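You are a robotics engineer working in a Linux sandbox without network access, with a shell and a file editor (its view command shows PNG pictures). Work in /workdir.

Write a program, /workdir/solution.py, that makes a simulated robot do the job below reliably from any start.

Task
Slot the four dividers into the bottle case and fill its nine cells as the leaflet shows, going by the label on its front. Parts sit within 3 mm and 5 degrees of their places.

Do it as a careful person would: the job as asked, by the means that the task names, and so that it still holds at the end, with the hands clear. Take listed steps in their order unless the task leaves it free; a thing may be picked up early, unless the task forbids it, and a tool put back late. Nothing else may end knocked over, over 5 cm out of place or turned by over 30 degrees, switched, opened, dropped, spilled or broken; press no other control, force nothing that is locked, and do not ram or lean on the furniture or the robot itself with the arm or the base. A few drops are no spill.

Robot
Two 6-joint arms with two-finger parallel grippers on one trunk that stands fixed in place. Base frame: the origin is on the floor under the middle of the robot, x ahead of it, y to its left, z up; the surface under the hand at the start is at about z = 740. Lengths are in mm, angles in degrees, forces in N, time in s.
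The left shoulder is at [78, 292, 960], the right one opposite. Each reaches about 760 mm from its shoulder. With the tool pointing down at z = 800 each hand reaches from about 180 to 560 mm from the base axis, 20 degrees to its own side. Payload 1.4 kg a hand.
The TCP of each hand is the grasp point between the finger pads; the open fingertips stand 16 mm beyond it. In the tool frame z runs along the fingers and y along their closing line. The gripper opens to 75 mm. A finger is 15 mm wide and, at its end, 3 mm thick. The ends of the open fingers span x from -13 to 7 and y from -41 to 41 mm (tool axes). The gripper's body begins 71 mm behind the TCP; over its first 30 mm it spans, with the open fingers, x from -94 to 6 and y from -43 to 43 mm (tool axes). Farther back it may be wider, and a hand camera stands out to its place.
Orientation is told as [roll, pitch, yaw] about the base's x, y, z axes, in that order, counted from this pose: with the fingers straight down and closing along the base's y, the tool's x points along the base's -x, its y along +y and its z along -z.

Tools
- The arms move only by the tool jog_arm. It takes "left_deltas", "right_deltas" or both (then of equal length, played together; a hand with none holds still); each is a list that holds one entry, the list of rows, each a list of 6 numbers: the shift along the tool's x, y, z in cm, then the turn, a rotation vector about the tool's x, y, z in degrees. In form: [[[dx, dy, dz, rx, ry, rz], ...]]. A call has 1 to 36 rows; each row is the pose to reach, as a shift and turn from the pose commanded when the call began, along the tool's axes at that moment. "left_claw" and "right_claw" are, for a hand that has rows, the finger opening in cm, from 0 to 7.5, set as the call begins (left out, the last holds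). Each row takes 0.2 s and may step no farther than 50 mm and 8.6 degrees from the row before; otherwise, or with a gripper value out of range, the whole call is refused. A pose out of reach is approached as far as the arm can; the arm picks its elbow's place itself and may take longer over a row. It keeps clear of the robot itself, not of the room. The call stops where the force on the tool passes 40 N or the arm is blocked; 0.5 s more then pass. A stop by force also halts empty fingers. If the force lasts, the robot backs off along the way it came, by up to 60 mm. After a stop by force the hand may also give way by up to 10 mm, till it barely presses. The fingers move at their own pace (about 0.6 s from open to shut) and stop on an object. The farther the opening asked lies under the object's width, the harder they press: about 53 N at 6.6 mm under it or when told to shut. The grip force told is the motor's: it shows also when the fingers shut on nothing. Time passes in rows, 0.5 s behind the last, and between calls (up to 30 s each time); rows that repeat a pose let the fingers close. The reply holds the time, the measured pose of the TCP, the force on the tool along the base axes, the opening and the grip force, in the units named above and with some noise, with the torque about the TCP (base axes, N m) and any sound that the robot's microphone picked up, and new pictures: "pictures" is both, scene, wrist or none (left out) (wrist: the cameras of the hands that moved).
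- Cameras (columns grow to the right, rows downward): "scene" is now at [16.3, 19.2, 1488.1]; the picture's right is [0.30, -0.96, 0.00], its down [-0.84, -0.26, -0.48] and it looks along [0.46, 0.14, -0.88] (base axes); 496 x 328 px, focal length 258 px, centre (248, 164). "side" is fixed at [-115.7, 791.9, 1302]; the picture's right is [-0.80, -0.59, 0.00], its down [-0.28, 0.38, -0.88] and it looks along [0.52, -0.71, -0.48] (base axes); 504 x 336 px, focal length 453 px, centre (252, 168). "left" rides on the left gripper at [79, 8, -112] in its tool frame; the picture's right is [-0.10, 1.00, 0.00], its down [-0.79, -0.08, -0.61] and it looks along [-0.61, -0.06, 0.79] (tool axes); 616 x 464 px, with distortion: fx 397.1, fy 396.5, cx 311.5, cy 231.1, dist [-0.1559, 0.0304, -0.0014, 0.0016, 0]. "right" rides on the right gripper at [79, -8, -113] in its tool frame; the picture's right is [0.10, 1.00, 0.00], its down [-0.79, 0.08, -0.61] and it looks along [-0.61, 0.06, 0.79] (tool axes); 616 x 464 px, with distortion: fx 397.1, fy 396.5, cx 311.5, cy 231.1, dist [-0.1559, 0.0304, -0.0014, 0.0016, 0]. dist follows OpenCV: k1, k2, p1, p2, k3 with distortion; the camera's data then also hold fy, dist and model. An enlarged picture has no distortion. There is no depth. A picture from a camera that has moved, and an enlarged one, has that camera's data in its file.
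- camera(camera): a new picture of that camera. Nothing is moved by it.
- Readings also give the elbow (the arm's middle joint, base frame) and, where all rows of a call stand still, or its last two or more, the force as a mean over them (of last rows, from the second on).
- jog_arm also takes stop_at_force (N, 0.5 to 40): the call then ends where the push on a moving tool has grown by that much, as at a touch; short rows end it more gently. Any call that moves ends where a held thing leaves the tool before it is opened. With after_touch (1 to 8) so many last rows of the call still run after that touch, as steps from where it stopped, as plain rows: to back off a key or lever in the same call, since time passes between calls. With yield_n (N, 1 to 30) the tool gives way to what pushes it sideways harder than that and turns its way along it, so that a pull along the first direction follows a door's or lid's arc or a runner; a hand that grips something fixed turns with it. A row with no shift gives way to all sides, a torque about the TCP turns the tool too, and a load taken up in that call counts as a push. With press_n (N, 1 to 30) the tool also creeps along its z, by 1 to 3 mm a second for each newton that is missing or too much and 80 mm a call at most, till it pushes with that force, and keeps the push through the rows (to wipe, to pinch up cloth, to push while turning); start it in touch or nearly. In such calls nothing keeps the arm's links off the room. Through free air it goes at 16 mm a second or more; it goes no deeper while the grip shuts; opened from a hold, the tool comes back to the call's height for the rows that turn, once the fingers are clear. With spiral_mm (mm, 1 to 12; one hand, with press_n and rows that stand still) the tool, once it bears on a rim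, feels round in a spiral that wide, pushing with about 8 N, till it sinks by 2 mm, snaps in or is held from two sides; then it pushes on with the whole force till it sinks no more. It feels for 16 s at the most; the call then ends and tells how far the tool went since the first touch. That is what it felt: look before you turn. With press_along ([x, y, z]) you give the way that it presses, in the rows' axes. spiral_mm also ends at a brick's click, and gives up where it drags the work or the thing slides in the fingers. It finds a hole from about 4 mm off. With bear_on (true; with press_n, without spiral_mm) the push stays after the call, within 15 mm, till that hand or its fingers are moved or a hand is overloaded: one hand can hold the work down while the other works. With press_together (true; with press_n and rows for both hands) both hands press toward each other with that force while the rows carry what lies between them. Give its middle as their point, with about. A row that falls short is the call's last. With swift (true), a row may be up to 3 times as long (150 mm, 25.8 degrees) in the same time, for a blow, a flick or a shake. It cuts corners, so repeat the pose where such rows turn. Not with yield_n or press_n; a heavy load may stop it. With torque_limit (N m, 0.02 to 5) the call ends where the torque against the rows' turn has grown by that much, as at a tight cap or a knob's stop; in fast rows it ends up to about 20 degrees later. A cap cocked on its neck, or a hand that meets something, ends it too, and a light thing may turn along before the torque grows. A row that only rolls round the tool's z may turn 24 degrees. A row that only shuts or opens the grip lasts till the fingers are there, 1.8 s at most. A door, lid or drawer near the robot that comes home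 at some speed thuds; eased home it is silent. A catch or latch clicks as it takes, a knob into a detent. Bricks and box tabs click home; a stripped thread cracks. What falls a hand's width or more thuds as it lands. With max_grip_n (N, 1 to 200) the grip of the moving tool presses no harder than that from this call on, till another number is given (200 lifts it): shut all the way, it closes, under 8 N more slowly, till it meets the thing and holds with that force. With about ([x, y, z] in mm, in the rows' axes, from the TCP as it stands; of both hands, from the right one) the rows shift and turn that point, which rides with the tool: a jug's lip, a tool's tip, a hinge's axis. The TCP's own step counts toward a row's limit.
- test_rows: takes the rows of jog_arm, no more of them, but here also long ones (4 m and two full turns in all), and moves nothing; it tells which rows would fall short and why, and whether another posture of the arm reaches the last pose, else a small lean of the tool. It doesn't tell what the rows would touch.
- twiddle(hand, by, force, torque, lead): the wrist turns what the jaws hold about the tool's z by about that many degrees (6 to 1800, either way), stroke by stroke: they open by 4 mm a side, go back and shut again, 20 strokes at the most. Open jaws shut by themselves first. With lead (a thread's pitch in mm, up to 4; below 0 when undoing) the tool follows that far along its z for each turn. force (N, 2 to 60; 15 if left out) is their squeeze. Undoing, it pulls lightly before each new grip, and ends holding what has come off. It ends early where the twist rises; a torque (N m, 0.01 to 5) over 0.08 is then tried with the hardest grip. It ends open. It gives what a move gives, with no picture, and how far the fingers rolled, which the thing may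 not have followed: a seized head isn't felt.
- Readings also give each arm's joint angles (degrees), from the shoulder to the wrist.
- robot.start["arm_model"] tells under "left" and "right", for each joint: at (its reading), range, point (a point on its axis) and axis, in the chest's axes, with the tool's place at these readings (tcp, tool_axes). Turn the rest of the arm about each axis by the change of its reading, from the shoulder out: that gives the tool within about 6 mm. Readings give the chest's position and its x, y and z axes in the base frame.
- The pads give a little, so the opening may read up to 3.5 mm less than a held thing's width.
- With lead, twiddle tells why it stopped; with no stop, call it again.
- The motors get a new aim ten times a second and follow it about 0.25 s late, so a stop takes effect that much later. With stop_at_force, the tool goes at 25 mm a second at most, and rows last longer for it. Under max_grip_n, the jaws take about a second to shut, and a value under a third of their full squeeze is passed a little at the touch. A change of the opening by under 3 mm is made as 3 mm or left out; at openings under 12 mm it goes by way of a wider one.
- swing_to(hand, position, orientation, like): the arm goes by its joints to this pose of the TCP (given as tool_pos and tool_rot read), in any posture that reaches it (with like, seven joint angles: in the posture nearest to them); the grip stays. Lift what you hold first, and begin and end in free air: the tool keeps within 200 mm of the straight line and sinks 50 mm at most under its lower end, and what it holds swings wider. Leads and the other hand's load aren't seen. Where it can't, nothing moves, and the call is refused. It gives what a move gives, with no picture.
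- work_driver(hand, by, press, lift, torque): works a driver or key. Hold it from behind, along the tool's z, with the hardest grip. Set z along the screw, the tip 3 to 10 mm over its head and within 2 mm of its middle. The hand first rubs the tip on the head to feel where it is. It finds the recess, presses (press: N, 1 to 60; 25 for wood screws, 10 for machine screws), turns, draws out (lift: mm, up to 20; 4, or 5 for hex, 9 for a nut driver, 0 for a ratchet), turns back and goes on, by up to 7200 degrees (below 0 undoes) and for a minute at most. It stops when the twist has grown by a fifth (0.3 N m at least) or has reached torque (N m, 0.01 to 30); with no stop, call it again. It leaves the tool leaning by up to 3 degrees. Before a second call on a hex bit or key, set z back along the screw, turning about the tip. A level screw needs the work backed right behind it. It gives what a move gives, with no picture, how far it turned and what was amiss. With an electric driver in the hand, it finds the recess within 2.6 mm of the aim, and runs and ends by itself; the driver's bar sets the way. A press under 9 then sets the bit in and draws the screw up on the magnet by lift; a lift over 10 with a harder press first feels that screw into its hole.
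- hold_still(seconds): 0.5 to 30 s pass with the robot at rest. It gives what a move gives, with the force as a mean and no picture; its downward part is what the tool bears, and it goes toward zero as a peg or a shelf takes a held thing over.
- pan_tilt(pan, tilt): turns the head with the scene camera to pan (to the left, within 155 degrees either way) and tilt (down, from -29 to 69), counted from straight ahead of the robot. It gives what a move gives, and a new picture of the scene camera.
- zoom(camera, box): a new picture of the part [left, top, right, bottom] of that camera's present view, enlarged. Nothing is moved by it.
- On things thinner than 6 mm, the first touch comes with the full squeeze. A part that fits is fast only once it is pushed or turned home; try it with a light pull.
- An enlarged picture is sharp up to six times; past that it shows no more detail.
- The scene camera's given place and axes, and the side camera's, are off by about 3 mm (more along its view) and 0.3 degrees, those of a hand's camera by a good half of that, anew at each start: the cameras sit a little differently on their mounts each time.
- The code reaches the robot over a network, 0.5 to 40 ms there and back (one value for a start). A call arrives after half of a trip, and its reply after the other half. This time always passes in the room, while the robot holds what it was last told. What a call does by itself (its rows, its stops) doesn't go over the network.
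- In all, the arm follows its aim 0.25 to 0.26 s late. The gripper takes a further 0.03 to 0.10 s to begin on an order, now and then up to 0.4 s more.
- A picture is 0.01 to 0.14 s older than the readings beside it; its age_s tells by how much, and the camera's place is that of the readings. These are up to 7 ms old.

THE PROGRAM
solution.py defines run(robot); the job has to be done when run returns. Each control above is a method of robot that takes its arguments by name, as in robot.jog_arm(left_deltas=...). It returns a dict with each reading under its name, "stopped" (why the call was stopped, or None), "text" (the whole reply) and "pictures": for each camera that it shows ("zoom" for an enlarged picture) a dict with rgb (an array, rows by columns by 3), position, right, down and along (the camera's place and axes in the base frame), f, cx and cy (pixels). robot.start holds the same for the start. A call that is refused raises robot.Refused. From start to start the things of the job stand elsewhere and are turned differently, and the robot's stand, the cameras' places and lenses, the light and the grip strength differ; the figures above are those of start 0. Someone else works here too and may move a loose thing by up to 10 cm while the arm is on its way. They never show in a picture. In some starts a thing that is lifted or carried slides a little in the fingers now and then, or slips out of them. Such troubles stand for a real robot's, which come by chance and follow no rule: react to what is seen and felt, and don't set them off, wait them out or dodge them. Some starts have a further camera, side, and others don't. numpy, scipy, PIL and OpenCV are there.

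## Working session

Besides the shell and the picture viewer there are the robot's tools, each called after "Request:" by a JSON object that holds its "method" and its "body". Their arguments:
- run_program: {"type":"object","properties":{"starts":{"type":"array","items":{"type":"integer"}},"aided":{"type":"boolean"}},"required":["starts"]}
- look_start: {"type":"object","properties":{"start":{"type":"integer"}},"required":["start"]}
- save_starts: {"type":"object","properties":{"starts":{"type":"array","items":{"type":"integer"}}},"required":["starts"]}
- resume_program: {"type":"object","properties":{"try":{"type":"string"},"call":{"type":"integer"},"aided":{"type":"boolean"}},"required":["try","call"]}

Start 0 reads:
time_s: 0.0
left_tool_pos: [277.4, 188.4, 1009.9]
left_tool_rot: [0.2, -0.4, -0.4]
left_wrist_force: [-0.1, 0.3, 0.0]
left_torque: [0.0, -0.01, 0.01]
left_gripper_width: 74.9
left_grasp_force: 0.0
left_joint angles: [23.4, 2.6, 0.0, 95.0, 82.0, 90.4, 23.0]
left_elbow: [90.1, 287.0, 1223.9]
right_tool_pos: [296.0, -403.5, 980.4]
right_tool_rot: [-0.2, 1.0, -0.6]
right_wrist_force: [0.1, 0.1, -1.3]
right_torque: [0.0, 0.01, 0.0]
right_gripper_width: 74.9
right_grasp_force: 0.1
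right_joint angles: [-20.1, 6.6, 0.0, 97.7, 76.6, 90.5, -19.4]
right_elbow: [106.8, -317.0, 1222.1]
chest position: [-0.0, -0.2, 960.0]
chest axes: [[1.0, 0.0, 0.0], [0.0, 1.0, 0.0], [0.0, 0.0, 1.0]]
head pan, tilt: [17.2, 61.3]
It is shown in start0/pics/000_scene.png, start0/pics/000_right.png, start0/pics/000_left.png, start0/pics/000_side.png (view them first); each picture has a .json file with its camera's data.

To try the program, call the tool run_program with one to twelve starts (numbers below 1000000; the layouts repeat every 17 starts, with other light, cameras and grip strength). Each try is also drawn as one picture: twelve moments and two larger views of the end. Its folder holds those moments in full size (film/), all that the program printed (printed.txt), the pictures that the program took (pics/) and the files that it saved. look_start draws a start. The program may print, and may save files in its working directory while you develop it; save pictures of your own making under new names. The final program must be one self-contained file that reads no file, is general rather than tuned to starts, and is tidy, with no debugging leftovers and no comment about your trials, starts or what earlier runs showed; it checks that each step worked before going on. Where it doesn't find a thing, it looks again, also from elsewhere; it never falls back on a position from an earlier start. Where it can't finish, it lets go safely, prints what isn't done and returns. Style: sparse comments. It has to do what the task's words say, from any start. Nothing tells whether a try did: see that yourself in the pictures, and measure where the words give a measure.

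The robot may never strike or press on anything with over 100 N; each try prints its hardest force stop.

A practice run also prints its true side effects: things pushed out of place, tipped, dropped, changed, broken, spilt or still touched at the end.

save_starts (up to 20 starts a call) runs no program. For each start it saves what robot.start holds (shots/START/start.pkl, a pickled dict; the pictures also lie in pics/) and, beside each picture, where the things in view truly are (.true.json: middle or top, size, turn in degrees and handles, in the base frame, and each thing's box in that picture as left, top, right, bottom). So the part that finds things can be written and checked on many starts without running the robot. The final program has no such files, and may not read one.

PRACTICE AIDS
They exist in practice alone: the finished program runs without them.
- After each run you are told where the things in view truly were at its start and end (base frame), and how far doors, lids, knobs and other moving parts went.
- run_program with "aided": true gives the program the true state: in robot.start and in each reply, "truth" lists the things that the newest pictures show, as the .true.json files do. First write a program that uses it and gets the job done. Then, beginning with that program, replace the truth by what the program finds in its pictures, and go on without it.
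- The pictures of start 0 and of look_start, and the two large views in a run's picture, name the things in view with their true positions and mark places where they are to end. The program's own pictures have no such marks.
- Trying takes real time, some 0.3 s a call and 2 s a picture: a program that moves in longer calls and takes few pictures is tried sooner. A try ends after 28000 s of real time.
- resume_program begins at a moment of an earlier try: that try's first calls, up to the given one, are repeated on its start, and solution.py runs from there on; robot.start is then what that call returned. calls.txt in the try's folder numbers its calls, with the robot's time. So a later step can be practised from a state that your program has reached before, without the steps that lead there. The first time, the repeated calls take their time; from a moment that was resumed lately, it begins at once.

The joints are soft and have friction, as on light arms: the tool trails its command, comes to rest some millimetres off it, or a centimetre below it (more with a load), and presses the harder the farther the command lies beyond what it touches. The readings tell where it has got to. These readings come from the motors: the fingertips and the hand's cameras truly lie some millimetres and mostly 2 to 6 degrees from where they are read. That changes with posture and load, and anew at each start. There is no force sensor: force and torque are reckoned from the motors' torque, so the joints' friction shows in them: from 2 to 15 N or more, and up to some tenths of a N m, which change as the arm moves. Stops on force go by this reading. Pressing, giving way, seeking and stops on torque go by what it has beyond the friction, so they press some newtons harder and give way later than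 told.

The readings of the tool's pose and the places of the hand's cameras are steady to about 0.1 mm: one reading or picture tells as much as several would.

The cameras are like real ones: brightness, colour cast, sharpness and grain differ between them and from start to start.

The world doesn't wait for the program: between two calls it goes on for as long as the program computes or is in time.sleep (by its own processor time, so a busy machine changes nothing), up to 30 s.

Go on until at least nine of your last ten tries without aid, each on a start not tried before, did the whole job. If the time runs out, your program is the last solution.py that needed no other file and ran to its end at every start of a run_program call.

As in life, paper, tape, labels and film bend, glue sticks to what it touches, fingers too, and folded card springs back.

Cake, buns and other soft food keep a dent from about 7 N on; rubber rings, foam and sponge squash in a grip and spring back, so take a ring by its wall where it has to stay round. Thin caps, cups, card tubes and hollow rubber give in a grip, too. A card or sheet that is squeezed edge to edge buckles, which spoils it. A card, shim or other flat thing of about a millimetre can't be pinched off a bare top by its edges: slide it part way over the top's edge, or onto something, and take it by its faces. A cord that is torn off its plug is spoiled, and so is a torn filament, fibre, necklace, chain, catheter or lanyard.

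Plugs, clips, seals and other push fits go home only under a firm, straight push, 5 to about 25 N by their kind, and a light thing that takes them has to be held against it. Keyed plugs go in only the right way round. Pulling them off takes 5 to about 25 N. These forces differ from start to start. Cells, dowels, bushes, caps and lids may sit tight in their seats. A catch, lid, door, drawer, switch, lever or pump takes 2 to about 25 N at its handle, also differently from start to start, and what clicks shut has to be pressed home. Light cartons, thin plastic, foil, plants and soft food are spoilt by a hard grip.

```bash
cd /workdir; ls -laR . | head -50; nproc; free -g; python3 -c "import cv2, numpy, scipy; print(cv2.__version__, numpy.__version__, scipy.__version__)"
```

```text
.:
total 16
drwxr-xr-x  4 agent agent 4096 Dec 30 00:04 .
drwxr-xr-x 22 root  root  4096 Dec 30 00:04 ..
drwxr-xr-x  2 agent agent 4096 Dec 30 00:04 pics
drwxr-xr-x  3 agent agent 4096 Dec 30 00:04 start0

./pics:
total 8
drwxr-xr-x 2 agent agent 4096 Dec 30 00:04 .
drwxr-xr-x 4 agent agent 4096 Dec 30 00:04 ..

./start0:
total 12
drwxr-xr-x 3 agent agent 4096 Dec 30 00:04 .
drwxr-xr-x 4 agent agent 4096 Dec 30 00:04 ..
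drwxr-xr-x 2 agent agent 4096 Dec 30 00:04 pics

./start0/pics:
total 1300
drwxr-xr-x 2 agent agent   4096 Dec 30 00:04 .
drwxr-xr-x 3 agent agent   4096 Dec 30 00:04 ..
-rw-r--r-- 1 agent agent    275 Jan  1  1970 000_left.json
-rw-r--r-- 1 agent agent 384283 Jan  1  1970 000_left.png
-rw-r--r-- 1 agent agent    277 Jan  1  1970 000_right.json
-rw-r--r-- 1 agent agent 393370 Jan  1  1970 000_right.png
-rw-r--r-- 1 agent agent    193 Jan  1  1970 000_scene.json
-rw-r--r-- 1 agent agent 246843 Jan  1  1970 000_scene.png
-rw-r--r-- 1 agent agent    197 Jan  1  1970 000_side.json
-rw-r--r-- 1 agent agent 273956 Jan  1  1970 000_side.png
2
               total        used        free      shared  buff/cache   available
Mem:               3           0           3           0           0           3
Swap:              0           0           0
4.12.0 2.3.5 1.16.1
```

View /workdir/start0/pics/000_scene.png

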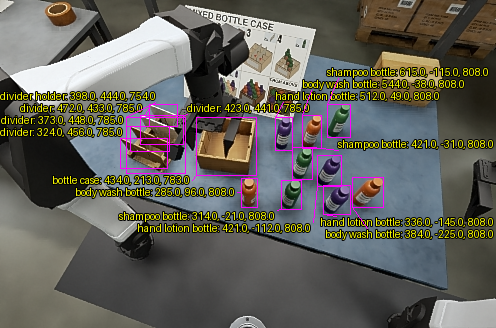

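View /workdir/start0/pics/000_right.png

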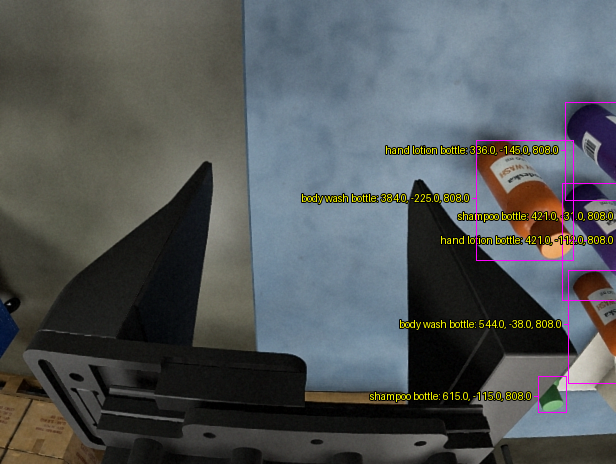

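View /workdir/start0/pics/000_left.png

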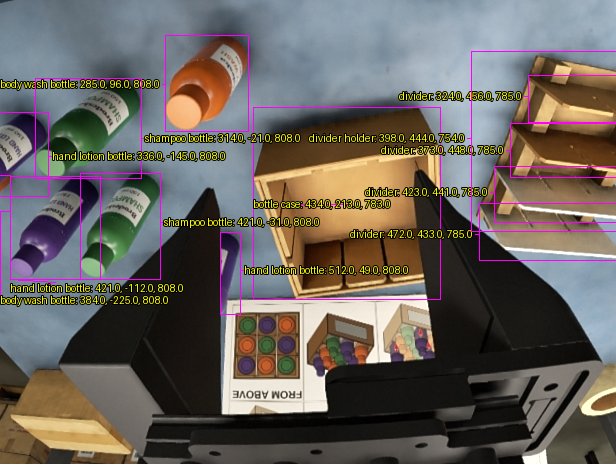

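View /workdir/start0/pics/000_side.png

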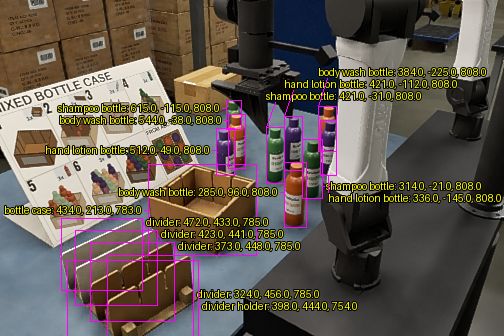

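Request:
{"method": "save_starts", "body": {"starts": [0,1,2,3,4,5,6,7,8,9,10,11,12,13,14,15,16]}}

```text
shots/0: start.pkl, pics/000_scene.true.json, pics/000_right.true.json, pics/000_left.true.json, pics/000_side.true.json
shots/1: start.pkl, pics/000_scene.true.json, pics/000_right.true.json, pics/000_left.true.json, pics/000_side.true.json
shots/2: start.pkl, pics/000_scene.true.json, pics/000_right.true.json, pics/000_left.true.json, pics/000_side.true.json
shots/3: start.pkl, pics/000_scene.true.json, pics/000_right.true.json, pics/000_left.true.json, pics/000_side.true.json
shots/4: start.pkl, pics/000_scene.true.json, pics/000_right.true.json, pics/000_left.true.json, pics/000_side.true.json
shots/5: start.pkl, pics/000_scene.true.json, pics/000_right.true.json, pics/000_left.true.json, pics/000_side.true.json
shots/6: start.pkl, pics/000_scene.true.json, pics/000_right.true.json, pics/000_left.true.json, pics/000_side.true.json
shots/7: start.pkl, pics/000_scene.true.json, pics/000_right.true.json, pics/000_left.true.json, pics/000_side.true.json
shots/8: start.pkl, pics/000_scene.true.json, pics/000_right.true.json, pics/000_left.true.json, pics/000_side.true.json
shots/9: start.pkl, pics/000_scene.true.json, pics/000_right.true.json, pics/000_left.true.json, pics/000_side.true.json
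shots/10: start.pkl, pics/000_scene.true.json, pics/000_right.true.json, pics/000_left.true.json, pics/000_side.true.json
shots/11: start.pkl, pics/000_scene.true.json, pics/000_right.true.json, pics/000_left.true.json, pics/000_side.true.json
shots/12: start.pkl, pics/000_scene.true.json, pics/000_right.true.json, pics/000_left.true.json, pics/000_side.true.json
shots/13: start.pkl, pics/000_scene.true.json, pics/000_right.true.json, pics/000_left.true.json, pics/000_side.true.json
shots/14: start.pkl, pics/000_scene.true.json, pics/000_right.true.json, pics/000_left.true.json, pics/000_side.true.json
shots/15: start.pkl, pics/000_scene.true.json, pics/000_right.true.json, pics/000_left.true.json, pics/000_side.true.json
shots/16: start.pkl, pics/000_scene.true.json, pics/000_right.true.json, pics/000_left.true.json, pics/000_side.true.json
```

```bash
cd /workdir; cat start0/pics/*.json
```

```text
{"position": [197.5, 197.5, 1121.1], "right": [0.1045, 0.9945, 0.0041], "down": [0.7834, -0.0849, 0.6157], "along": [0.6126, -0.0612, -0.788], "f": 397.1, "cx": 311.5, "cy": 231.1, "fy": 396.5, "dist": [-0.1559, 0.0304, -0.0014, 0.0016, 0], "model": "radial", "age_s": 0.024}{"position": [219.5, -411.0, 1093.9], "right": [-0.0856, 0.9964, -0.0016], "down": [0.8001, 0.0696, 0.5958], "along": [0.5937, 0.0498, -0.8031], "f": 397.1, "cx": 311.5, "cy": 231.1, "fy": 396.5, "dist": [-0.1559, 0.0304, -0.0014, 0.0016, 0], "model": "radial", "age_s": 0.023}{"position": [16.3, 19.2, 1488.1], "right": [0.2956, -0.9553, 0.0], "down": [-0.838, -0.2593, -0.4802], "along": [0.4587, 0.1419, -0.8772], "f": 257.7, "cx": 248.0, "cy": 164.0, "age_s": 0.048}{"position": [-115.7, 791.9, 1302.0], "right": [-0.8042, -0.5943, 0.0], "down": [-0.2835, 0.3836, -0.8789], "along": [0.5224, -0.7069, -0.477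], "f": 453.0, "cx": 252.0, "cy": 168.0, "age_s": 0.043}
```

```bash
cd /workdir; ls shots/0 shots/0/pics; cat shots/0/pics/000_scene.true.json; python3 -c "
import pickle
s=pickle.load(open('shots/0/start.pkl','rb'))
for k,v in s.items():
    if k=='pictures':
        for c,p in v.items():
            print(c,{a:(b if a!='rgb' else b.shape) for a,b in p.items()})
    else: print(k,repr(v))
"
```

```text
shots/0:
pics
start.pkl

shots/0/pics:
000_left.json
000_left.png
000_left.true.json
000_right.json
000_right.png
000_right.true.json
000_scene.json
000_scene.png
000_scene.true.json
000_side.json
000_side.png
000_side.true.json
{"time_s": 0.0, "things": [{"name": "bottle case", "centre": [434.0, 213.0, 783.0], "size": [159.0, 159.0, 86.0], "yaw": 98.0, "tilt": 0, "foot_top_z": [740.0, 826.0], "box": [196, 117, 256, 175]}, {"name": "divider", "centre": [324.0, 456.0, 785.0], "size": [150.0, 3.0, 78.0], "yaw": -99.0, "tilt": 0, "foot_top_z": [746.0, 824.0], "box": [120, 138, 167, 168]}, {"name": "divider", "centre": [373.0, 448.0, 785.0], "size": [150.0, 3.0, 78.0], "yaw": -99.0, "tilt": 0, "foot_top_z": [746.0, 824.0], "box": [130, 126, 169, 151]}, {"name": "divider", "centre": [423.0, 441.0, 785.0], "size": [150.0, 3.0, 78.0], "yaw": -99.0, "tilt": 0, "foot_top_z": [746.0, 824.0], "box": [140, 115, 183, 144]}, {"name": "divider", "centre": [472.0, 433.0, 785.0], "size": [150.0, 3.0, 78.0], "yaw": -99.0, "tilt": 0, "foot_top_z": [746.0, 824.0], "box": [149, 104, 177, 126]}, {"name": "body wash bottle", "centre": [285.0, 96.0, 808.0], "size": [42.0, 42.0, 137.0], "yaw": 175.0, "tilt": 0, "foot_top_z": [740.0, 877.0], "box": [241, 178, 257, 207]}, {"name": "shampoo bottle", "centre": [314.0, -21.0, 808.0], "size": [42.0, 42.0, 137.0], "yaw": -136.0, "tilt": 0, "foot_top_z":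 [740.0, 877.0], "box": [281, 180, 301, 209]}, {"name": "hand lotion bottle", "centre": [336.0, -145.0, 808.0], "size": [42.0, 42.0, 137.0], "yaw": -142.0, "tilt": 0, "foot_top_z": [740.0, 877.0], "box": [323, 185, 350, 214]}, {"name": "shampoo bottle", "centre": [421.0, -31.0, 808.0], "size": [42.0, 42.0, 137.0], "yaw": -116.0, "tilt": 0, "foot_top_z": [740.0, 877.0], "box": [292, 147, 312, 179]}, {"name": "hand lotion bottle", "centre": [421.0, -112.0, 808.0], "size": [42.0, 42.0, 137.0], "yaw": -100.0, "tilt": 0, "foot_top_z": [740.0, 877.0], "box": [317, 155, 341, 186]}, {"name": "body wash bottle", "centre": [384.0, -225.0, 808.0], "size": [42.0, 42.0, 137.0], "yaw": -91.0, "tilt": 0, "foot_top_z": [740.0, 877.0], "box": [352, 177, 383, 207]}, {"name": "hand lotion bottle", "centre": [512.0, 49.0, 808.0], "size": [42.0, 42.0, 137.0], "yaw": -73.0, "tilt": 0, "foot_top_z": [740.0, 877.0], "box": [275, 117, 292, 150]}, {"name": "body wash bottle", "centre": [544.0, -38.0, 808.0], "size": [42.0, 42.0, 137.0], "yaw": -86.0, "tilt": 0, "foot_top_z": [740.0, 877.0], "box": [302, 115, 321, 148]}, {"name": "shampoo bottle", "centre": [615.0, -115.0, 808.0], "size": [42.0, 42.0, 137.0], "yaw": -47.0, "tilt": 0, "foot_top_z": [740.0, 877.0], "box": [327, 104, 350, 137]}, {"name": "divider holder", "centre": [398.0, 444.0, 754.0], "size": [140.0, 190.0, 28.0], "yaw": -99.0, "tilt": 0, "foot_top_z": [740.0, 768.0], "box": [126, 117, 185, 173]}]}stopped None
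text 'time_s: 0.0\nleft_tool_pos: [277.4, 188.4, 1009.9]\nleft_tool_rot: [0.2, -0.4, -0.4]\nleft_wrist_force: [-0.1, 0.3, 0.0]\nleft_torque: [0.0, -0.01, 0.01]\nleft_gripper_width: 74.9\nleft_grasp_force: 0.0\nleft_joint angles: [23.4, 2.6, 0.0, 95.0, 82.0, 90.4, 23.0]\nleft_elbow: [90.1, 287.0, 1223.9]\nright_tool_pos: [296.0, -403.5, 980.4]\nright_tool_rot: [-0.2, 1.0, -0.6]\nright_wrist_force: [0.1, 0.1, -1.3]\nright_torque: [0.0, 0.01, 0.0]\nright_gripper_width: 74.9\nright_grasp_force: 0.1\nright_joint angles: [-20.1, 6.6, 0.0, 97.7, 76.6, 90.5, -19.4]\nright_elbow: [106.8, -317.0, 1222.1]\nchest position: [-0.0, -0.2, 960.0]\nchest axes: [[1.0, 0.0, 0.0], [0.0, 1.0, 0.0], [0.0, 0.0, 1.0]]\nhead pan, tilt: [17.2, 61.3]'
time_s 0.0
left_tool_pos [277.4, 188.4, 1009.9]
left_tool_rot [0.2, -0.4, -0.4]
left_wrist_force [-0.1, 0.3, 0.0]
left_torque [0.0, -0.01, 0.01]
left_gripper_width 74.9
left_grasp_force 0.0
left_joint angles [23.4, 2.6, 0.0, 95.0, 82.0, 90.4, 23.0]
left_elbow [90.1, 287.0, 1223.9]
right_tool_pos [296.0, -403.5, 980.4]
right_tool_rot [-0.2, 1.0, -0.6]
right_wrist_force [0.1, 0.1, -1.3]
right_torque [0.0, 0.01, 0.0]
right_gripper_width 74.9
right_grasp_force 0.1
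right_joint angles [-20.1, 6.6, 0.0, 97.7, 76.6, 90.5, -19.4]
right_elbow [106.8, -317.0, 1222.1]
chest position [-0.0, -0.2, 960.0]
chest axes [[1.0, 0.0, 0.0], [0.0, 1.0, 0.0], [0.0, 0.0, 1.0]]
head pan, tilt [17.2, 61.3]
scene {'position': array([  16.3,   19.2, 1488.1]), 'right': array([ 0.2956, -0.9553,  0.    ]), 'down': array([-0.838 , -0.2593, -0.4802]), 'along': array([ 0.4587,  0.1419, -0.8772]), 'f': 257.7, 'cx': 248.0, 'cy': 164.0, 'age_s': 0.048, 'rgb': (328, 496, 3)}
right {'position': array([ 219.5, -411. , 1093.9]), 'right': array([-0.0856,  0.9964, -0.0016]), 'down': array([0.8001, 0.0696, 0.5958]), 'along': array([ 0.5937,  0.0498, -0.8031]), 'f': 397.1, 'cx': 311.5, 'cy': 231.1, 'fy': 396.5, 'dist': array([-0.1559,  0.0304, -0.0014,  0.0016,  0.    ]), 'model': 'radial', 'age_s': 0.023, 'rgb': (464, 616, 3)}
left {'position': array([ 197.5,  197.5, 1121.1]), 'right': array([0.1045, 0.9945, 0.0041]), 'down': array([ 0.7834, -0.0849,  0.6157]), 'along': array([ 0.6126, -0.0612, -0.788 ]), 'f': 397.1, 'cx': 311.5, 'cy': 231.1, 'fy': 396.5, 'dist': array([-0.1559,  0.0304, -0.0014,  0.0016,  0.    ]), 'model': 'radial', 'age_s': 0.024, 'rgb': (464, 616, 3)}
side {'position': array([-115.7,  791.9, 1302. ]), 'right': array([-0.8042, -0.5943,  0.    ]), 'down': array([-0.2835,  0.3836, -0.8789]), 'along': array([ 0.5224, -0.7069, -0.477 ]), 'f': 453.0, 'cx': 252.0, 'cy': 168.0, 'age_s': 0.043, 'rgb': (336, 504, 3)}
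arm_model {'left': {'at': [23.38, 2.65, 0.0, 95.01, 82.04, 90.36, 23.0], 'range': [[-148.0, 173.0], [-88.0, 118.0], [0.0, 0.0], [2.0, 175.0], [-88.0, 88.0], [2.0, 178.0], [-118.0, 118.0]], 'point': [[60.0, 300.0, -40.9], [78.3, 292.0, 0.0], [78.3, 292.0, 0.0], [89.5, 287.2, 263.7], [319.8, 187.7, 290.5], [356.4, 171.9, 216.7], [320.4, 187.7, 181.2]], 'axis': [[0.0, 0.0, -1.0], [0.3968, 0.9179, 0.0], [0.0, 0.0, 0.0], [0.3968, 0.9179, 0.0], [0.3968, 0.9179, 0.0], [0.9179, -0.3968, 0.0052], [-0.0073, -0.0037, 1.0]], 'slides': [False, False, False, False, False, False, False], 'tcp': [277.3, 188.5, 49.9], 'tool_axes': [[-1.0, 0.0065, -0.0072], [0.0065, 1.0, 0.0038], [0.0073, 0.0037, -1.0]]}, 'right': {'at': [-20.07, 6.57, 0.0, 97.7, 76.63, 90.54, -19.43], 'range': [[-148.0, 173.0], [-88.0, 118.0], [0.0, 0.0], [2.0, 175.0], [-88.0, 88.0], [2.0, 178.0], [-118.0, 118.0]], 'point': [[60.0, -300.0, -40.9], [78.8, -306.8, 0.0], [78.8, -306.8, 0.0], [107.2, -317.2, 262.3], [344.1, -403.8, 260.0], [380.1, -416.9, 185.4], [342.3, -403.5, 150.7]], 'axis': [[0.0, 0.0, 1.0], [0.3431, 0.9393, 0.0], [0.0, 0.0, 0.0], [0.3431, 0.9393, 0.0], [0.3431, 0.9393, 0.0], [-0.9392, 0.3431, 0.0157], [-0.018, -0.0035, -0.9998]], 'slides': [False, False, False, False, False, False, False], 'tcp': [296.0, -403.5, 20.5], 'tool_axes': [[-0.9998, 0.0112, 0.018], [0.0111, 0.9999, -0.0037], [-0.018, -0.0035, -0.9998]]}}
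```

```bash
cd /workdir; python3 -c "
import cv2,numpy as np
ims=[cv2.imread(f'shots/{i}/pics/000_scene.png') for i in range(17)]
print([i.shape for i in ims])
for n,(a,b) in enumerate([(0,9),(9,17)]):
    L=ims[a:b]
    while len(L)<9: L.append(np.zeros_like(L[0]))
    cv2.imwrite(f'pics/m{n}.png',np.vstack([np.hstack(L[r*3:r*3+3]) for r in range(3)]))
"
```

```text
[(328, 496, 3), (328, 496, 3), (328, 496, 3), (328, 496, 3), (328, 496, 3), (328, 496, 3), (328, 496, 3), (328, 496, 3), (328, 496, 3), (328, 496, 3), (328, 496, 3), (328, 496, 3), (328, 496, 3), (328, 496, 3), (328, 496, 3), (328, 496, 3), (328, 496, 3)]
```

View /workdir/pics/m0.png

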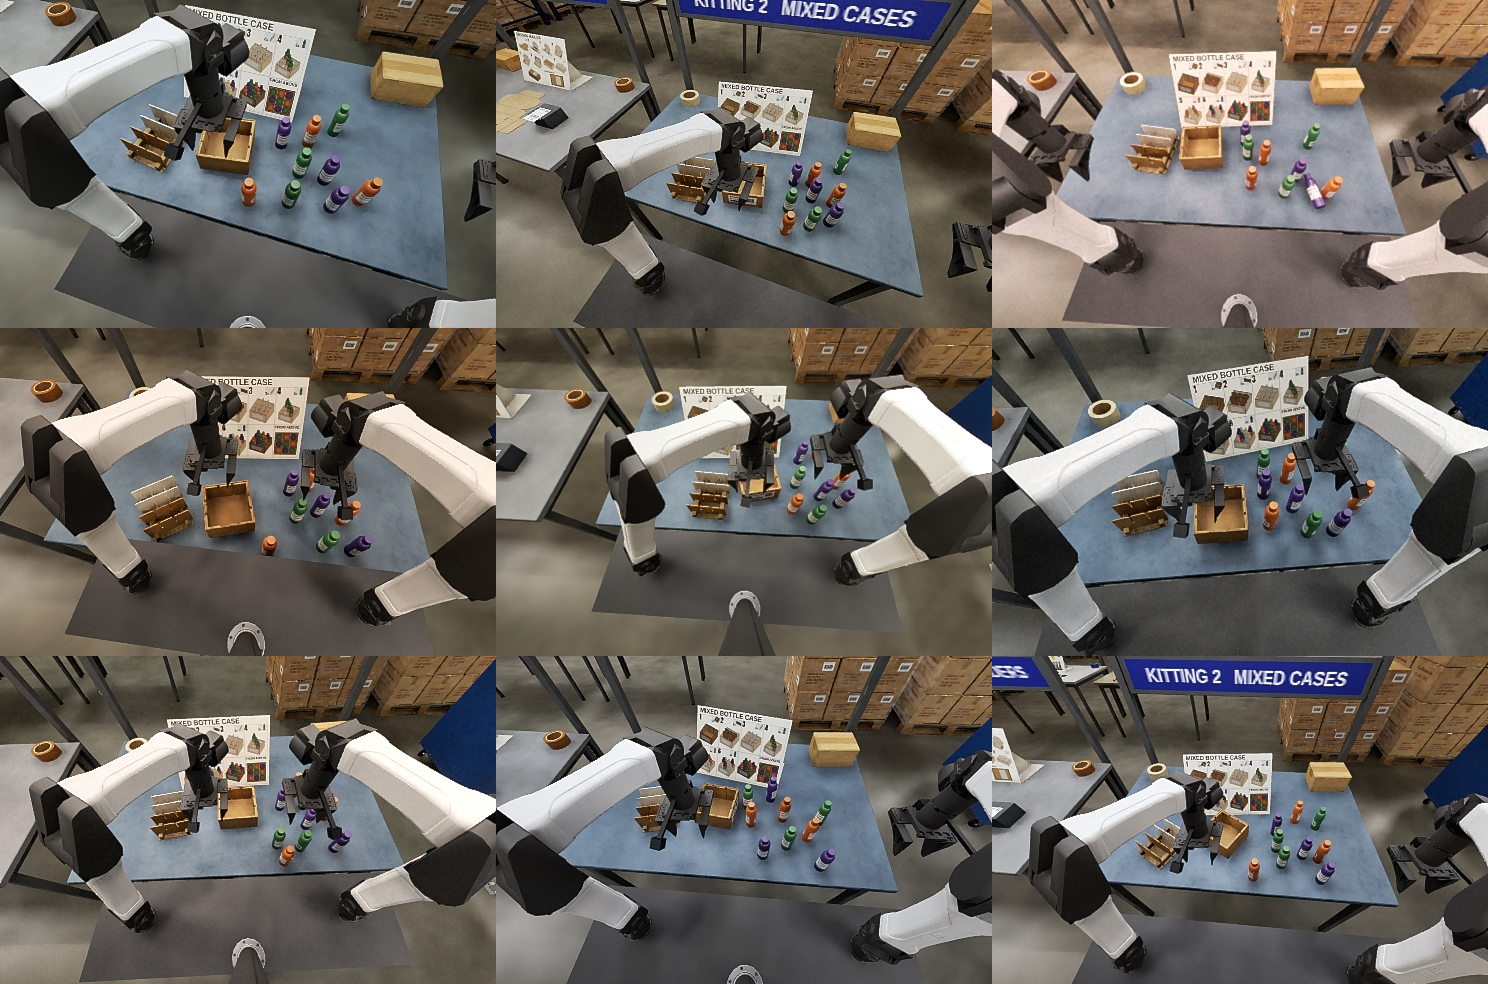

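View /workdir/pics/m1.png

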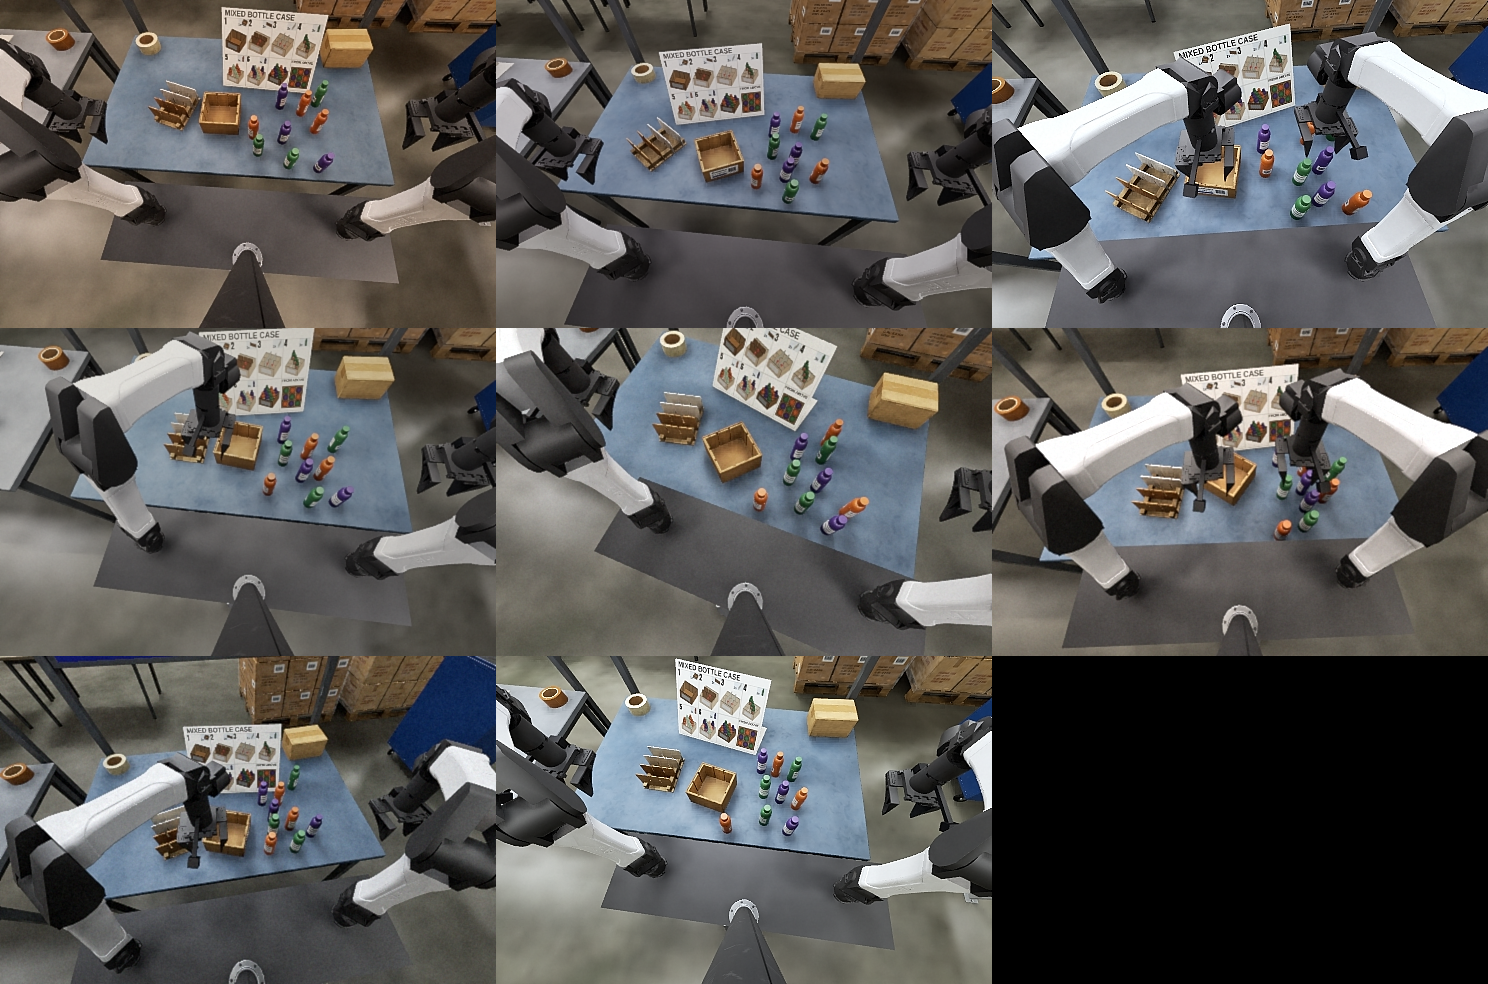

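```bash
cd /workdir; cat > truth.py <<'E'
import json,glob,pickle
def things(i):
    T={}
    for f in glob.glob(f'shots/{i}/pics/*.true.json'):
        for t in json.load(open(f))['things']:
            T[(t['name'],tuple(t['centre']))]=t
    return list(T.values())
if __name__=='__main__':
  for i in range(17):
    s=pickle.load(open(f'shots/{i}/start.pkl','rb'))
    T=things(i)
    print(i,'L',s['left_tool_pos'],'R',s['right_tool_pos'],s['head pan, tilt'],list(s['pictures']), s['chest position'])
    for t in T:
        if 'bottle' not in t['name'] or 'case' in t['name']:
            if t['name']!='divider': print('   ',t['name'],t['centre'],t['size'],t['yaw'],t['foot_top_z'])
    print('    div',[(t['centre'][:2],t['yaw']) for t in T if t['name']=='divider'], set(tuple(t['size']) for t in T if t['name']=='divider'))
    print('    bot',[(t['name'][:4],int(t['centre'][0]),int(t['centre'][1])) for t in T if t['name'].endswith('bottle')],set(tuple(t['size']) for t in T if t['name'].endswith('bottle')))
E
python3 truth.py
```

```text
0 L [277.4, 188.4, 1009.9] R [296.0, -403.5, 980.4] [17.2, 61.3] ['scene', 'right', 'left', 'side'] [-0.0, -0.2, 960.0]
    bottle case [434.0, 213.0, 783.0] [159.0, 159.0, 86.0] 98.0 [740.0, 826.0]
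    divider holder [398.0, 444.0, 754.0] [140.0, 190.0, 28.0] -99.0 [740.0, 768.0]
    div [([324.0, 456.0], -99.0), ([373.0, 448.0], -99.0), ([423.0, 441.0], -99.0), ([472.0, 433.0], -99.0)] {(150.0, 3.0, 78.0)}
    bot [('body', 285, 96), ('sham', 314, -21), ('hand', 336, -145), ('sham', 421, -31), ('hand', 421, -112), ('body', 384, -225), ('hand', 512, 49), ('body', 544, -38), ('sham', 615, -115)] {(42.0, 42.0, 137.0)}
1 L [287.5, 165.1, 985.2] R [282.6, -428.0, 982.3] [18.9, 50.2] ['scene', 'right', 'left', 'side'] [-0.0, -0.0, 959.9]
    bottle case [496.0, 177.0, 783.0] [159.0, 159.0, 86.0] -80.0 [740.0, 826.0]
    divider holder [457.0, 400.0, 754.0] [140.0, 190.0, 28.0] -83.0 [740.0, 768.0]
    div [([382.0, 390.0], -83.0), ([432.0, 397.0], -83.0), ([481.0, 403.0], -83.0), ([531.0, 410.0], -83.0)] {(150.0, 3.0, 78.0)}
    bot [('body', 369, -22), ('sham', 414, -104), ('hand', 454, -173), ('sham', 462, -14), ('hand', 535, -95), ('body', 539, -178), ('hand', 594, -12), ('body', 611, -83), ('sham', 722, -193)] {(42.0, 42.0, 137.0)}
2 L [241.1, 487.2, 984.4] R [279.1, -437.6, 983.5] [2.9, 59.8] ['scene', 'right', 'left', 'side'] [0.1, 0.2, 960.1]
    bottle case [502.0, 181.0, 783.0] [159.0, 159.0, 86.0] 96.0 [740.0, 826.0]
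    divider holder [491.0, 381.0, 754.0] [140.0, 190.0, 28.0] -96.0 [740.0, 768.0]
    div [([416.0, 390.0], -96.0), ([466.0, 384.0], -96.0), ([515.0, 378.0], -96.0), ([565.0, 373.0], -96.0)] {(150.0, 3.0, 78.0)}
    bot [('body', 358, -24), ('sham', 330, -151), ('hand', 342, -262), ('sham', 492, -8), ('hand', 401, -199), ('body', 334, -308), ('hand', 563, 7), ('body', 470, -74), ('sham', 561, -268)] {(42.0, 42.0, 137.0)}
3 L [305.0, 133.3, 984.6] R [294.7, -151.9, 984.9] [6.9, 61.2] ['scene', 'right', 'left', 'side'] [0.0, 0.0, 959.8]
    bottle case [325.0, 107.0, 783.0] [159.0, 159.0, 86.0] -164.0 [740.0, 826.0]
    divider holder [307.0, 336.0, 754.0] [140.0, 190.0, 28.0] -55.0 [740.0, 768.0]
    leaflet [673.0, 82.0, 873.0] [420.0, 193.0, 265.0] -84.0 [740.0, 1005.0]
    div [([245.0, 293.0], -55.0), ([286.0, 322.0], -55.0), ([327.0, 350.0], -55.0), ([368.0, 379.0], -55.0)] {(150.0, 3.0, 78.0)}
    bot [('body', 204, -40), ('sham', 242, -220), ('hand', 240, -313), ('sham', 335, -128), ('hand', 367, -202), ('body', 346, -290), ('hand', 441, -101), ('body', 468, -170), ('sham', 526, -273)] {(42.0, 42.0, 137.0)}
4 L [271.6, 5.3, 986.1] R [320.5, -233.4, 1005.4] [3.5, 64.1] ['scene', 'right', 'left', 'side'] [-0.1, -0.1, 959.9]
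    bottle case [422.0, -29.0, 783.0] [159.0, 159.0, 86.0] -77.0 [740.0, 826.0]
    divider holder [344.0, 163.0, 754.0] [140.0, 190.0, 28.0] -93.0 [740.0, 768.0]
    leaflet [654.0, 85.0, 873.0] [420.0, 193.0, 265.0] -86.0 [740.0, 1005.0]
    div [([269.0, 167.0], -93.0), ([319.0, 165.0], -93.0), ([369.0, 162.0], -93.0), ([419.0, 160.0], -93.0)] {(150.0, 3.0, 78.0)}
    bot [('body', 307, -178), ('sham', 268, -256), ('hand', 344, -374), ('sham', 427, -197), ('hand', 374, -297), ('body', 434, -377), ('hand', 557, -220), ('body', 593, -306), ('sham', 646, -380)] {(42.0, 42.0, 137.0)}
5 L [264.3, 60.9, 986.3] R [324.6, -228.4, 984.6] [-4.8, 58.7] ['scene', 'right', 'left', 'side'] [0.2, 0.2, 960.2]
    bottle case [375.0, 27.0, 783.0] [159.0, 159.0, 86.0] 0.0 [740.0, 826.0]
    divider holder [444.0, 289.0, 754.0] [140.0, 190.0, 28.0] -79.0 [740.0, 768.0]
    div [([371.0, 274.0], -79.0), ([420.0, 284.0], -79.0), ([469.0, 294.0], -79.0), ([518.0, 304.0], -79.0)] {(150.0, 3.0, 78.0)}
    bot [('body', 343, -126), ('sham', 307, -245), ('hand', 306, -328), ('sham', 540, -127), ('hand', 398, -213), ('body', 394, -426), ('hand', 459, -121), ('body', 515, -210), ('sham', 553, -388)] {(42.0, 42.0, 137.0)}
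6 L [313.9, 106.8, 985.5] R [281.7, -182.1, 1013.7] [-2.5, 60.2] ['scene', 'right', 'left', 'side'] [0.0, -0.0, 960.0]
    bottle case [483.0, 25.0, 783.0] [159.0, 159.0, 86.0] -177.0 [740.0, 826.0]
    divider holder [465.0, 304.0, 754.0] [140.0, 190.0, 28.0] -80.0 [740.0, 768.0]
    leaflet [726.0, 84.0, 873.0] [420.0, 193.0, 265.0] -88.0 [740.0, 1005.0]
    div [([391.0, 290.0], -80.0), ([441.0, 299.0], -80.0), ([490.0, 308.0], -80.0), ([539.0, 317.0], -80.0)] {(150.0, 3.0, 78.0)}
    bot [('body', 248, -153), ('sham', 303, -225), ('hand', 294, -361), ('sham', 319, -132), ('hand', 402, -266), ('body', 442, -355), ('hand', 502, -166), ('body', 574, -238), ('sham', 502, -271)] {(42.0, 42.0, 137.0)}
7 L [280.4, 181.0, 1012.0] R [282.9, -425.5, 982.5] [4.4, 57.0] ['scene', 'right', 'left', 'side'] [-0.0, -0.1, 960.0]
    bottle case [543.0, 167.0, 783.0] [159.0, 159.0, 86.0] -8.0 [740.0, 826.0]
    divider holder [521.0, 419.0, 754.0] [140.0, 190.0, 28.0] -75.0 [740.0, 768.0]
    div [([448.0, 400.0], -75.0), ([496.0, 413.0], -75.0), ([545.0, 425.0], -75.0), ([593.0, 438.0], -75.0)] {(150.0, 3.0, 78.0)}
    bot [('body', 491, 17), ('sham', 396, -131), ('hand', 321, -254), ('sham', 580, 36), ('hand', 350, -38), ('body', 439, -216), ('hand', 631, -65), ('body', 527, -117), ('sham', 522, -271)] {(42.0, 42.0, 137.0)}
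8 L [298.4, 147.3, 986.2] R [261.5, -460.3, 982.4] [4.8, 50.0] ['scene', 'right', 'left', 'side'] [0.1, 0.3, 959.9]
    bottle case [548.0, 119.0, 783.0] [159.0, 159.0, 86.0] 59.0 [740.0, 826.0]
    divider holder [484.0, 385.0, 754.0] [140.0, 190.0, 28.0] -119.0 [740.0, 768.0]
    div [([418.0, 421.0], -119.0), ([462.0, 397.0], -119.0), ([506.0, 373.0], -119.0), ([549.0, 350.0], -119.0)] {(150.0, 3.0, 78.0)}
    bot [('body', 367, -20), ('sham', 430, -137), ('hand', 376, -293), ('sham', 509, -117), ('hand', 481, -230), ('body', 469, -297), ('hand', 598, -116), ('body', 681, -217), ('sham', 649, -315)] {(42.0, 42.0, 137.0)}
9 L [253.6, 480.3, 982.1] R [274.5, -449.0, 1023.1] [4.0, 68.6] ['scene', 'right', 'left', 'side'] [-0.0, -0.1, 959.9]
    bottle case [514.0, 153.0, 783.0] [159.0, 159.0, 86.0] 90.0 [740.0, 826.0]
    divider holder [551.0, 369.0, 754.0] [140.0, 190.0, 28.0] -107.0 [740.0, 768.0]
    div [([479.0, 390.0], -107.0), ([527.0, 376.0], -107.0), ([575.0, 361.0], -107.0), ([623.0, 347.0], -107.0)] {(150.0, 3.0, 78.0)}
    bot [('body', 436, 8), ('sham', 308, -146), ('hand', 299, -269), ('sham', 356, -16), ('hand', 421, -119), ('body', 483, -264), ('hand', 604, -107), ('body', 572, -204), ('sham', 629, -275)] {(42.0, 42.0, 137.0)}
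10 L [247.6, 482.9, 981.3] R [275.4, -440.9, 982.0] [5.3, 58.1] ['scene', 'right', 'left', 'side'] [0.0, 0.0, 960.0]
    bottle case [488.0, 154.0, 783.0] [159.0, 159.0, 86.0] -66.0 [740.0, 826.0]
    divider holder [529.0, 428.0, 754.0] [140.0, 190.0, 28.0] -126.0 [740.0, 768.0]
    div [([468.0, 471.0], -126.0), ([509.0, 442.0], -126.0), ([549.0, 413.0], -126.0), ([590.0, 384.0], -126.0)] {(150.0, 3.0, 78.0)}
    bot [('body', 395, -2), ('sham', 347, -125), ('hand', 433, -114), ('sham', 536, -60), ('hand', 503, -144), ('body', 440, -233), ('hand', 648, -62), ('body', 690, -160), ('sham', 657, -251)] {(42.0, 42.0, 137.0)}
11 L [267.8, 54.2, 986.6] R [320.4, -230.0, 984.9] [-3.8, 61.2] ['scene', 'right', 'left', 'side'] [-0.0, -0.1, 960.1]
    bottle case [392.0, 57.0, 783.0] [159.0, 159.0, 86.0] -101.0 [740.0, 826.0]
    divider holder [352.0, 291.0, 754.0] [140.0, 190.0, 28.0] -118.0 [740.0, 768.0]
    div [([286.0, 326.0], -118.0), ([330.0, 302.0], -118.0), ([374.0, 279.0], -118.0), ([418.0, 255.0], -118.0)] {(150.0, 3.0, 78.0)}
    bot [('body', 390, -117), ('sham', 234, -201), ('hand', 272, -280), ('sham', 351, -228), ('hand', 389, -307), ('body', 238, -374), ('hand', 489, -118), ('body', 513, -288), ('sham', 527, -391)] {(42.0, 42.0, 137.0)}
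12 L [299.7, 144.2, 986.7] R [259.2, -465.8, 982.2] [6.4, 68.5] ['scene', 'right', 'left', 'side'] [0.0, -0.2, 960.2]
    bottle case [476.0, 96.0, 783.0] [159.0, 159.0, 86.0] 173.0 [740.0, 826.0]
    divider holder [496.0, 304.0, 754.0] [140.0, 190.0, 28.0] -92.0 [740.0, 768.0]
    div [([421.0, 306.0], -92.0), ([471.0, 305.0], -92.0), ([521.0, 303.0], -92.0), ([571.0, 301.0], -92.0)] {(150.0, 3.0, 78.0)}
    bot [('body', 306, -37), ('sham', 274, -195), ('hand', 287, -292), ('sham', 441, -88), ('hand', 375, -162), ('body', 392, -235), ('hand', 548, -80), ('body', 481, -181), ('sham', 527, -294)] {(42.0, 42.0, 137.0)}
13 L [215.8, 506.3, 1019.3] R [293.4, -409.0, 981.9] [21.0, 68.8] ['scene', 'right', 'left', 'side'] [-0.1, 0.1, 960.1]
    bottle case [389.0, 217.0, 783.0] [159.0, 159.0, 86.0] 137.0 [740.0, 826.0]
    divider holder [464.0, 469.0, 754.0] [140.0, 190.0, 28.0] -77.0 [740.0, 768.0]
    div [([390.0, 453.0], -77.0), ([439.0, 464.0], -77.0), ([488.0, 475.0], -77.0), ([537.0, 486.0], -77.0)] {(150.0, 3.0, 78.0)}
    bot [('body', 245, 58), ('sham', 285, -78), ('hand', 248, -182), ('sham', 374, -10), ('hand', 382, -111), ('body', 325, -229), ('hand', 480, -6), ('body', 576, -102), ('sham', 502, -99)] {(42.0, 42.0, 137.0)}
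14 L [265.8, 63.5, 985.9] R [290.6, -166.1, 984.6] [-1.7, 63.3] ['scene', 'right', 'left', 'side'] [-0.1, -0.1, 959.9]
    bottle case [436.0, 30.0, 783.0] [159.0, 159.0, 86.0] 145.0 [740.0, 826.0]
    divider holder [387.0, 276.0, 754.0] [140.0, 190.0, 28.0] -98.0 [740.0, 768.0]
    leaflet [686.0, -34.0, 873.0] [420.0, 193.0, 265.0] -84.0 [740.0, 1005.0]
    div [([313.0, 287.0], -98.0), ([362.0, 280.0], -98.0), ([412.0, 273.0], -98.0), ([461.0, 266.0], -98.0)] {(150.0, 3.0, 78.0)}
    bot [('body', 208, -149), ('sham', 236, -238), ('hand', 309, -254), ('sham', 366, -175), ('hand', 382, -252), ('body', 345, -328), ('hand', 513, -173), ('body', 463, -272), ('sham', 431, -374)] {(42.0, 42.0, 137.0)}
15 L [267.1, 57.9, 986.5] R [234.2, -493.4, 981.0] [-8.8, 56.9] ['scene', 'right', 'left', 'side'] [-0.0, -0.1, 960.0]
    bottle case [431.0, 4.0, 783.0] [159.0, 159.0, 86.0] -19.0 [740.0, 826.0]
    divider holder [474.0, 225.0, 754.0] [140.0, 190.0, 28.0] -76.0 [740.0, 768.0]
    div [([401.0, 207.0], -76.0), ([449.0, 219.0], -76.0), ([498.0, 232.0], -76.0), ([546.0, 244.0], -76.0)] {(150.0, 3.0, 78.0)}
    bot [('body', 343, -151), ('sham', 334, -257), ('hand', 393, -345), ('sham', 418, -181), ('hand', 489, -196), ('body', 439, -264), ('hand', 591, -170), ('body', 578, -243), ('sham', 667, -338)] {(42.0, 42.0, 137.0)}
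16 L [221.1, 508.6, 1028.4] R [292.7, -413.3, 981.1] [7.5, 68.5] ['scene', 'right', 'left', 'side'] [0.0, 0.1, 959.9]
    bottle case [422.0, 194.0, 783.0] [159.0, 159.0, 86.0] 76.0 [740.0, 826.0]
    divider holder [496.0, 445.0, 754.0] [140.0, 190.0, 28.0] -92.0 [740.0, 768.0]
    div [([421.0, 448.0], -92.0), ([471.0, 446.0], -92.0), ([521.0, 444.0], -92.0), ([571.0, 443.0], -92.0)] {(150.0, 3.0, 78.0)}
    bot [('body', 257, 108), ('sham', 310, -40), ('hand', 277, -141), ('sham', 438, -28), ('hand', 421, -101), ('body', 400, -173), ('hand', 568, -5), ('body', 558, -74), ('sham', 542, -149)] {(42.0, 42.0, 137.0)}
```

```bash
cd /workdir; python3 -c "
from truth import *
for i in range(17):
    for t in things(i):
        if t['tilt']!=0 or len(t)>7: print(i,t)
print(set(t['name'] for i in range(17) for t in things(i)))
"
cat > solution.py <<'E'
import numpy as np, cv2
def run(robot):
    def sv(n,r,k='zoom'):
        cv2.imwrite(n+'.png', r['pictures'][k]['rgb'][:,:,::-1])
    sv('leaf',robot.zoom(camera='scene',box=[170,45,290,130]))
    sv('leaf1',robot.zoom(camera='scene',box=[175,60,235,100]))
    sv('leaf2',robot.zoom(camera='scene',box=[225,60,285,100]))
    sv('leaf3',robot.zoom(camera='scene',box=[175,92,235,132]))
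    sv('leaf4',robot.zoom(camera='scene',box=[225,92,285,132]))
    sv('case',robot.zoom(camera='scene',box=[175,120,250,175]))
    sv('rack',robot.zoom(camera='scene',box=[125,120,200,175]))
    r=robot.zoom(camera='scene',box=[230,110,370,215])
    sv('bot',r)
    print({k:v for k,v in r.items() if k!='pictures'})
    print({k:(v if k!='rgb' else v.shape) for k,v in r['pictures']['zoom'].items()})
    print([m for m in dir(robot) if not m.startswith('_')])
E
```

```text
2 {'name': 'hand lotion bottle', 'centre': [342.0, -262.0, 760.0], 'size': [42.0, 42.0, 137.0], 'yaw': -75.0, 'tilt': 90, 'foot_top_z': [731.0, 790.0]}
{'divider', 'shampoo bottle', 'bottle case', 'hand lotion bottle', 'leaflet', 'divider holder', 'body wash bottle'}
```

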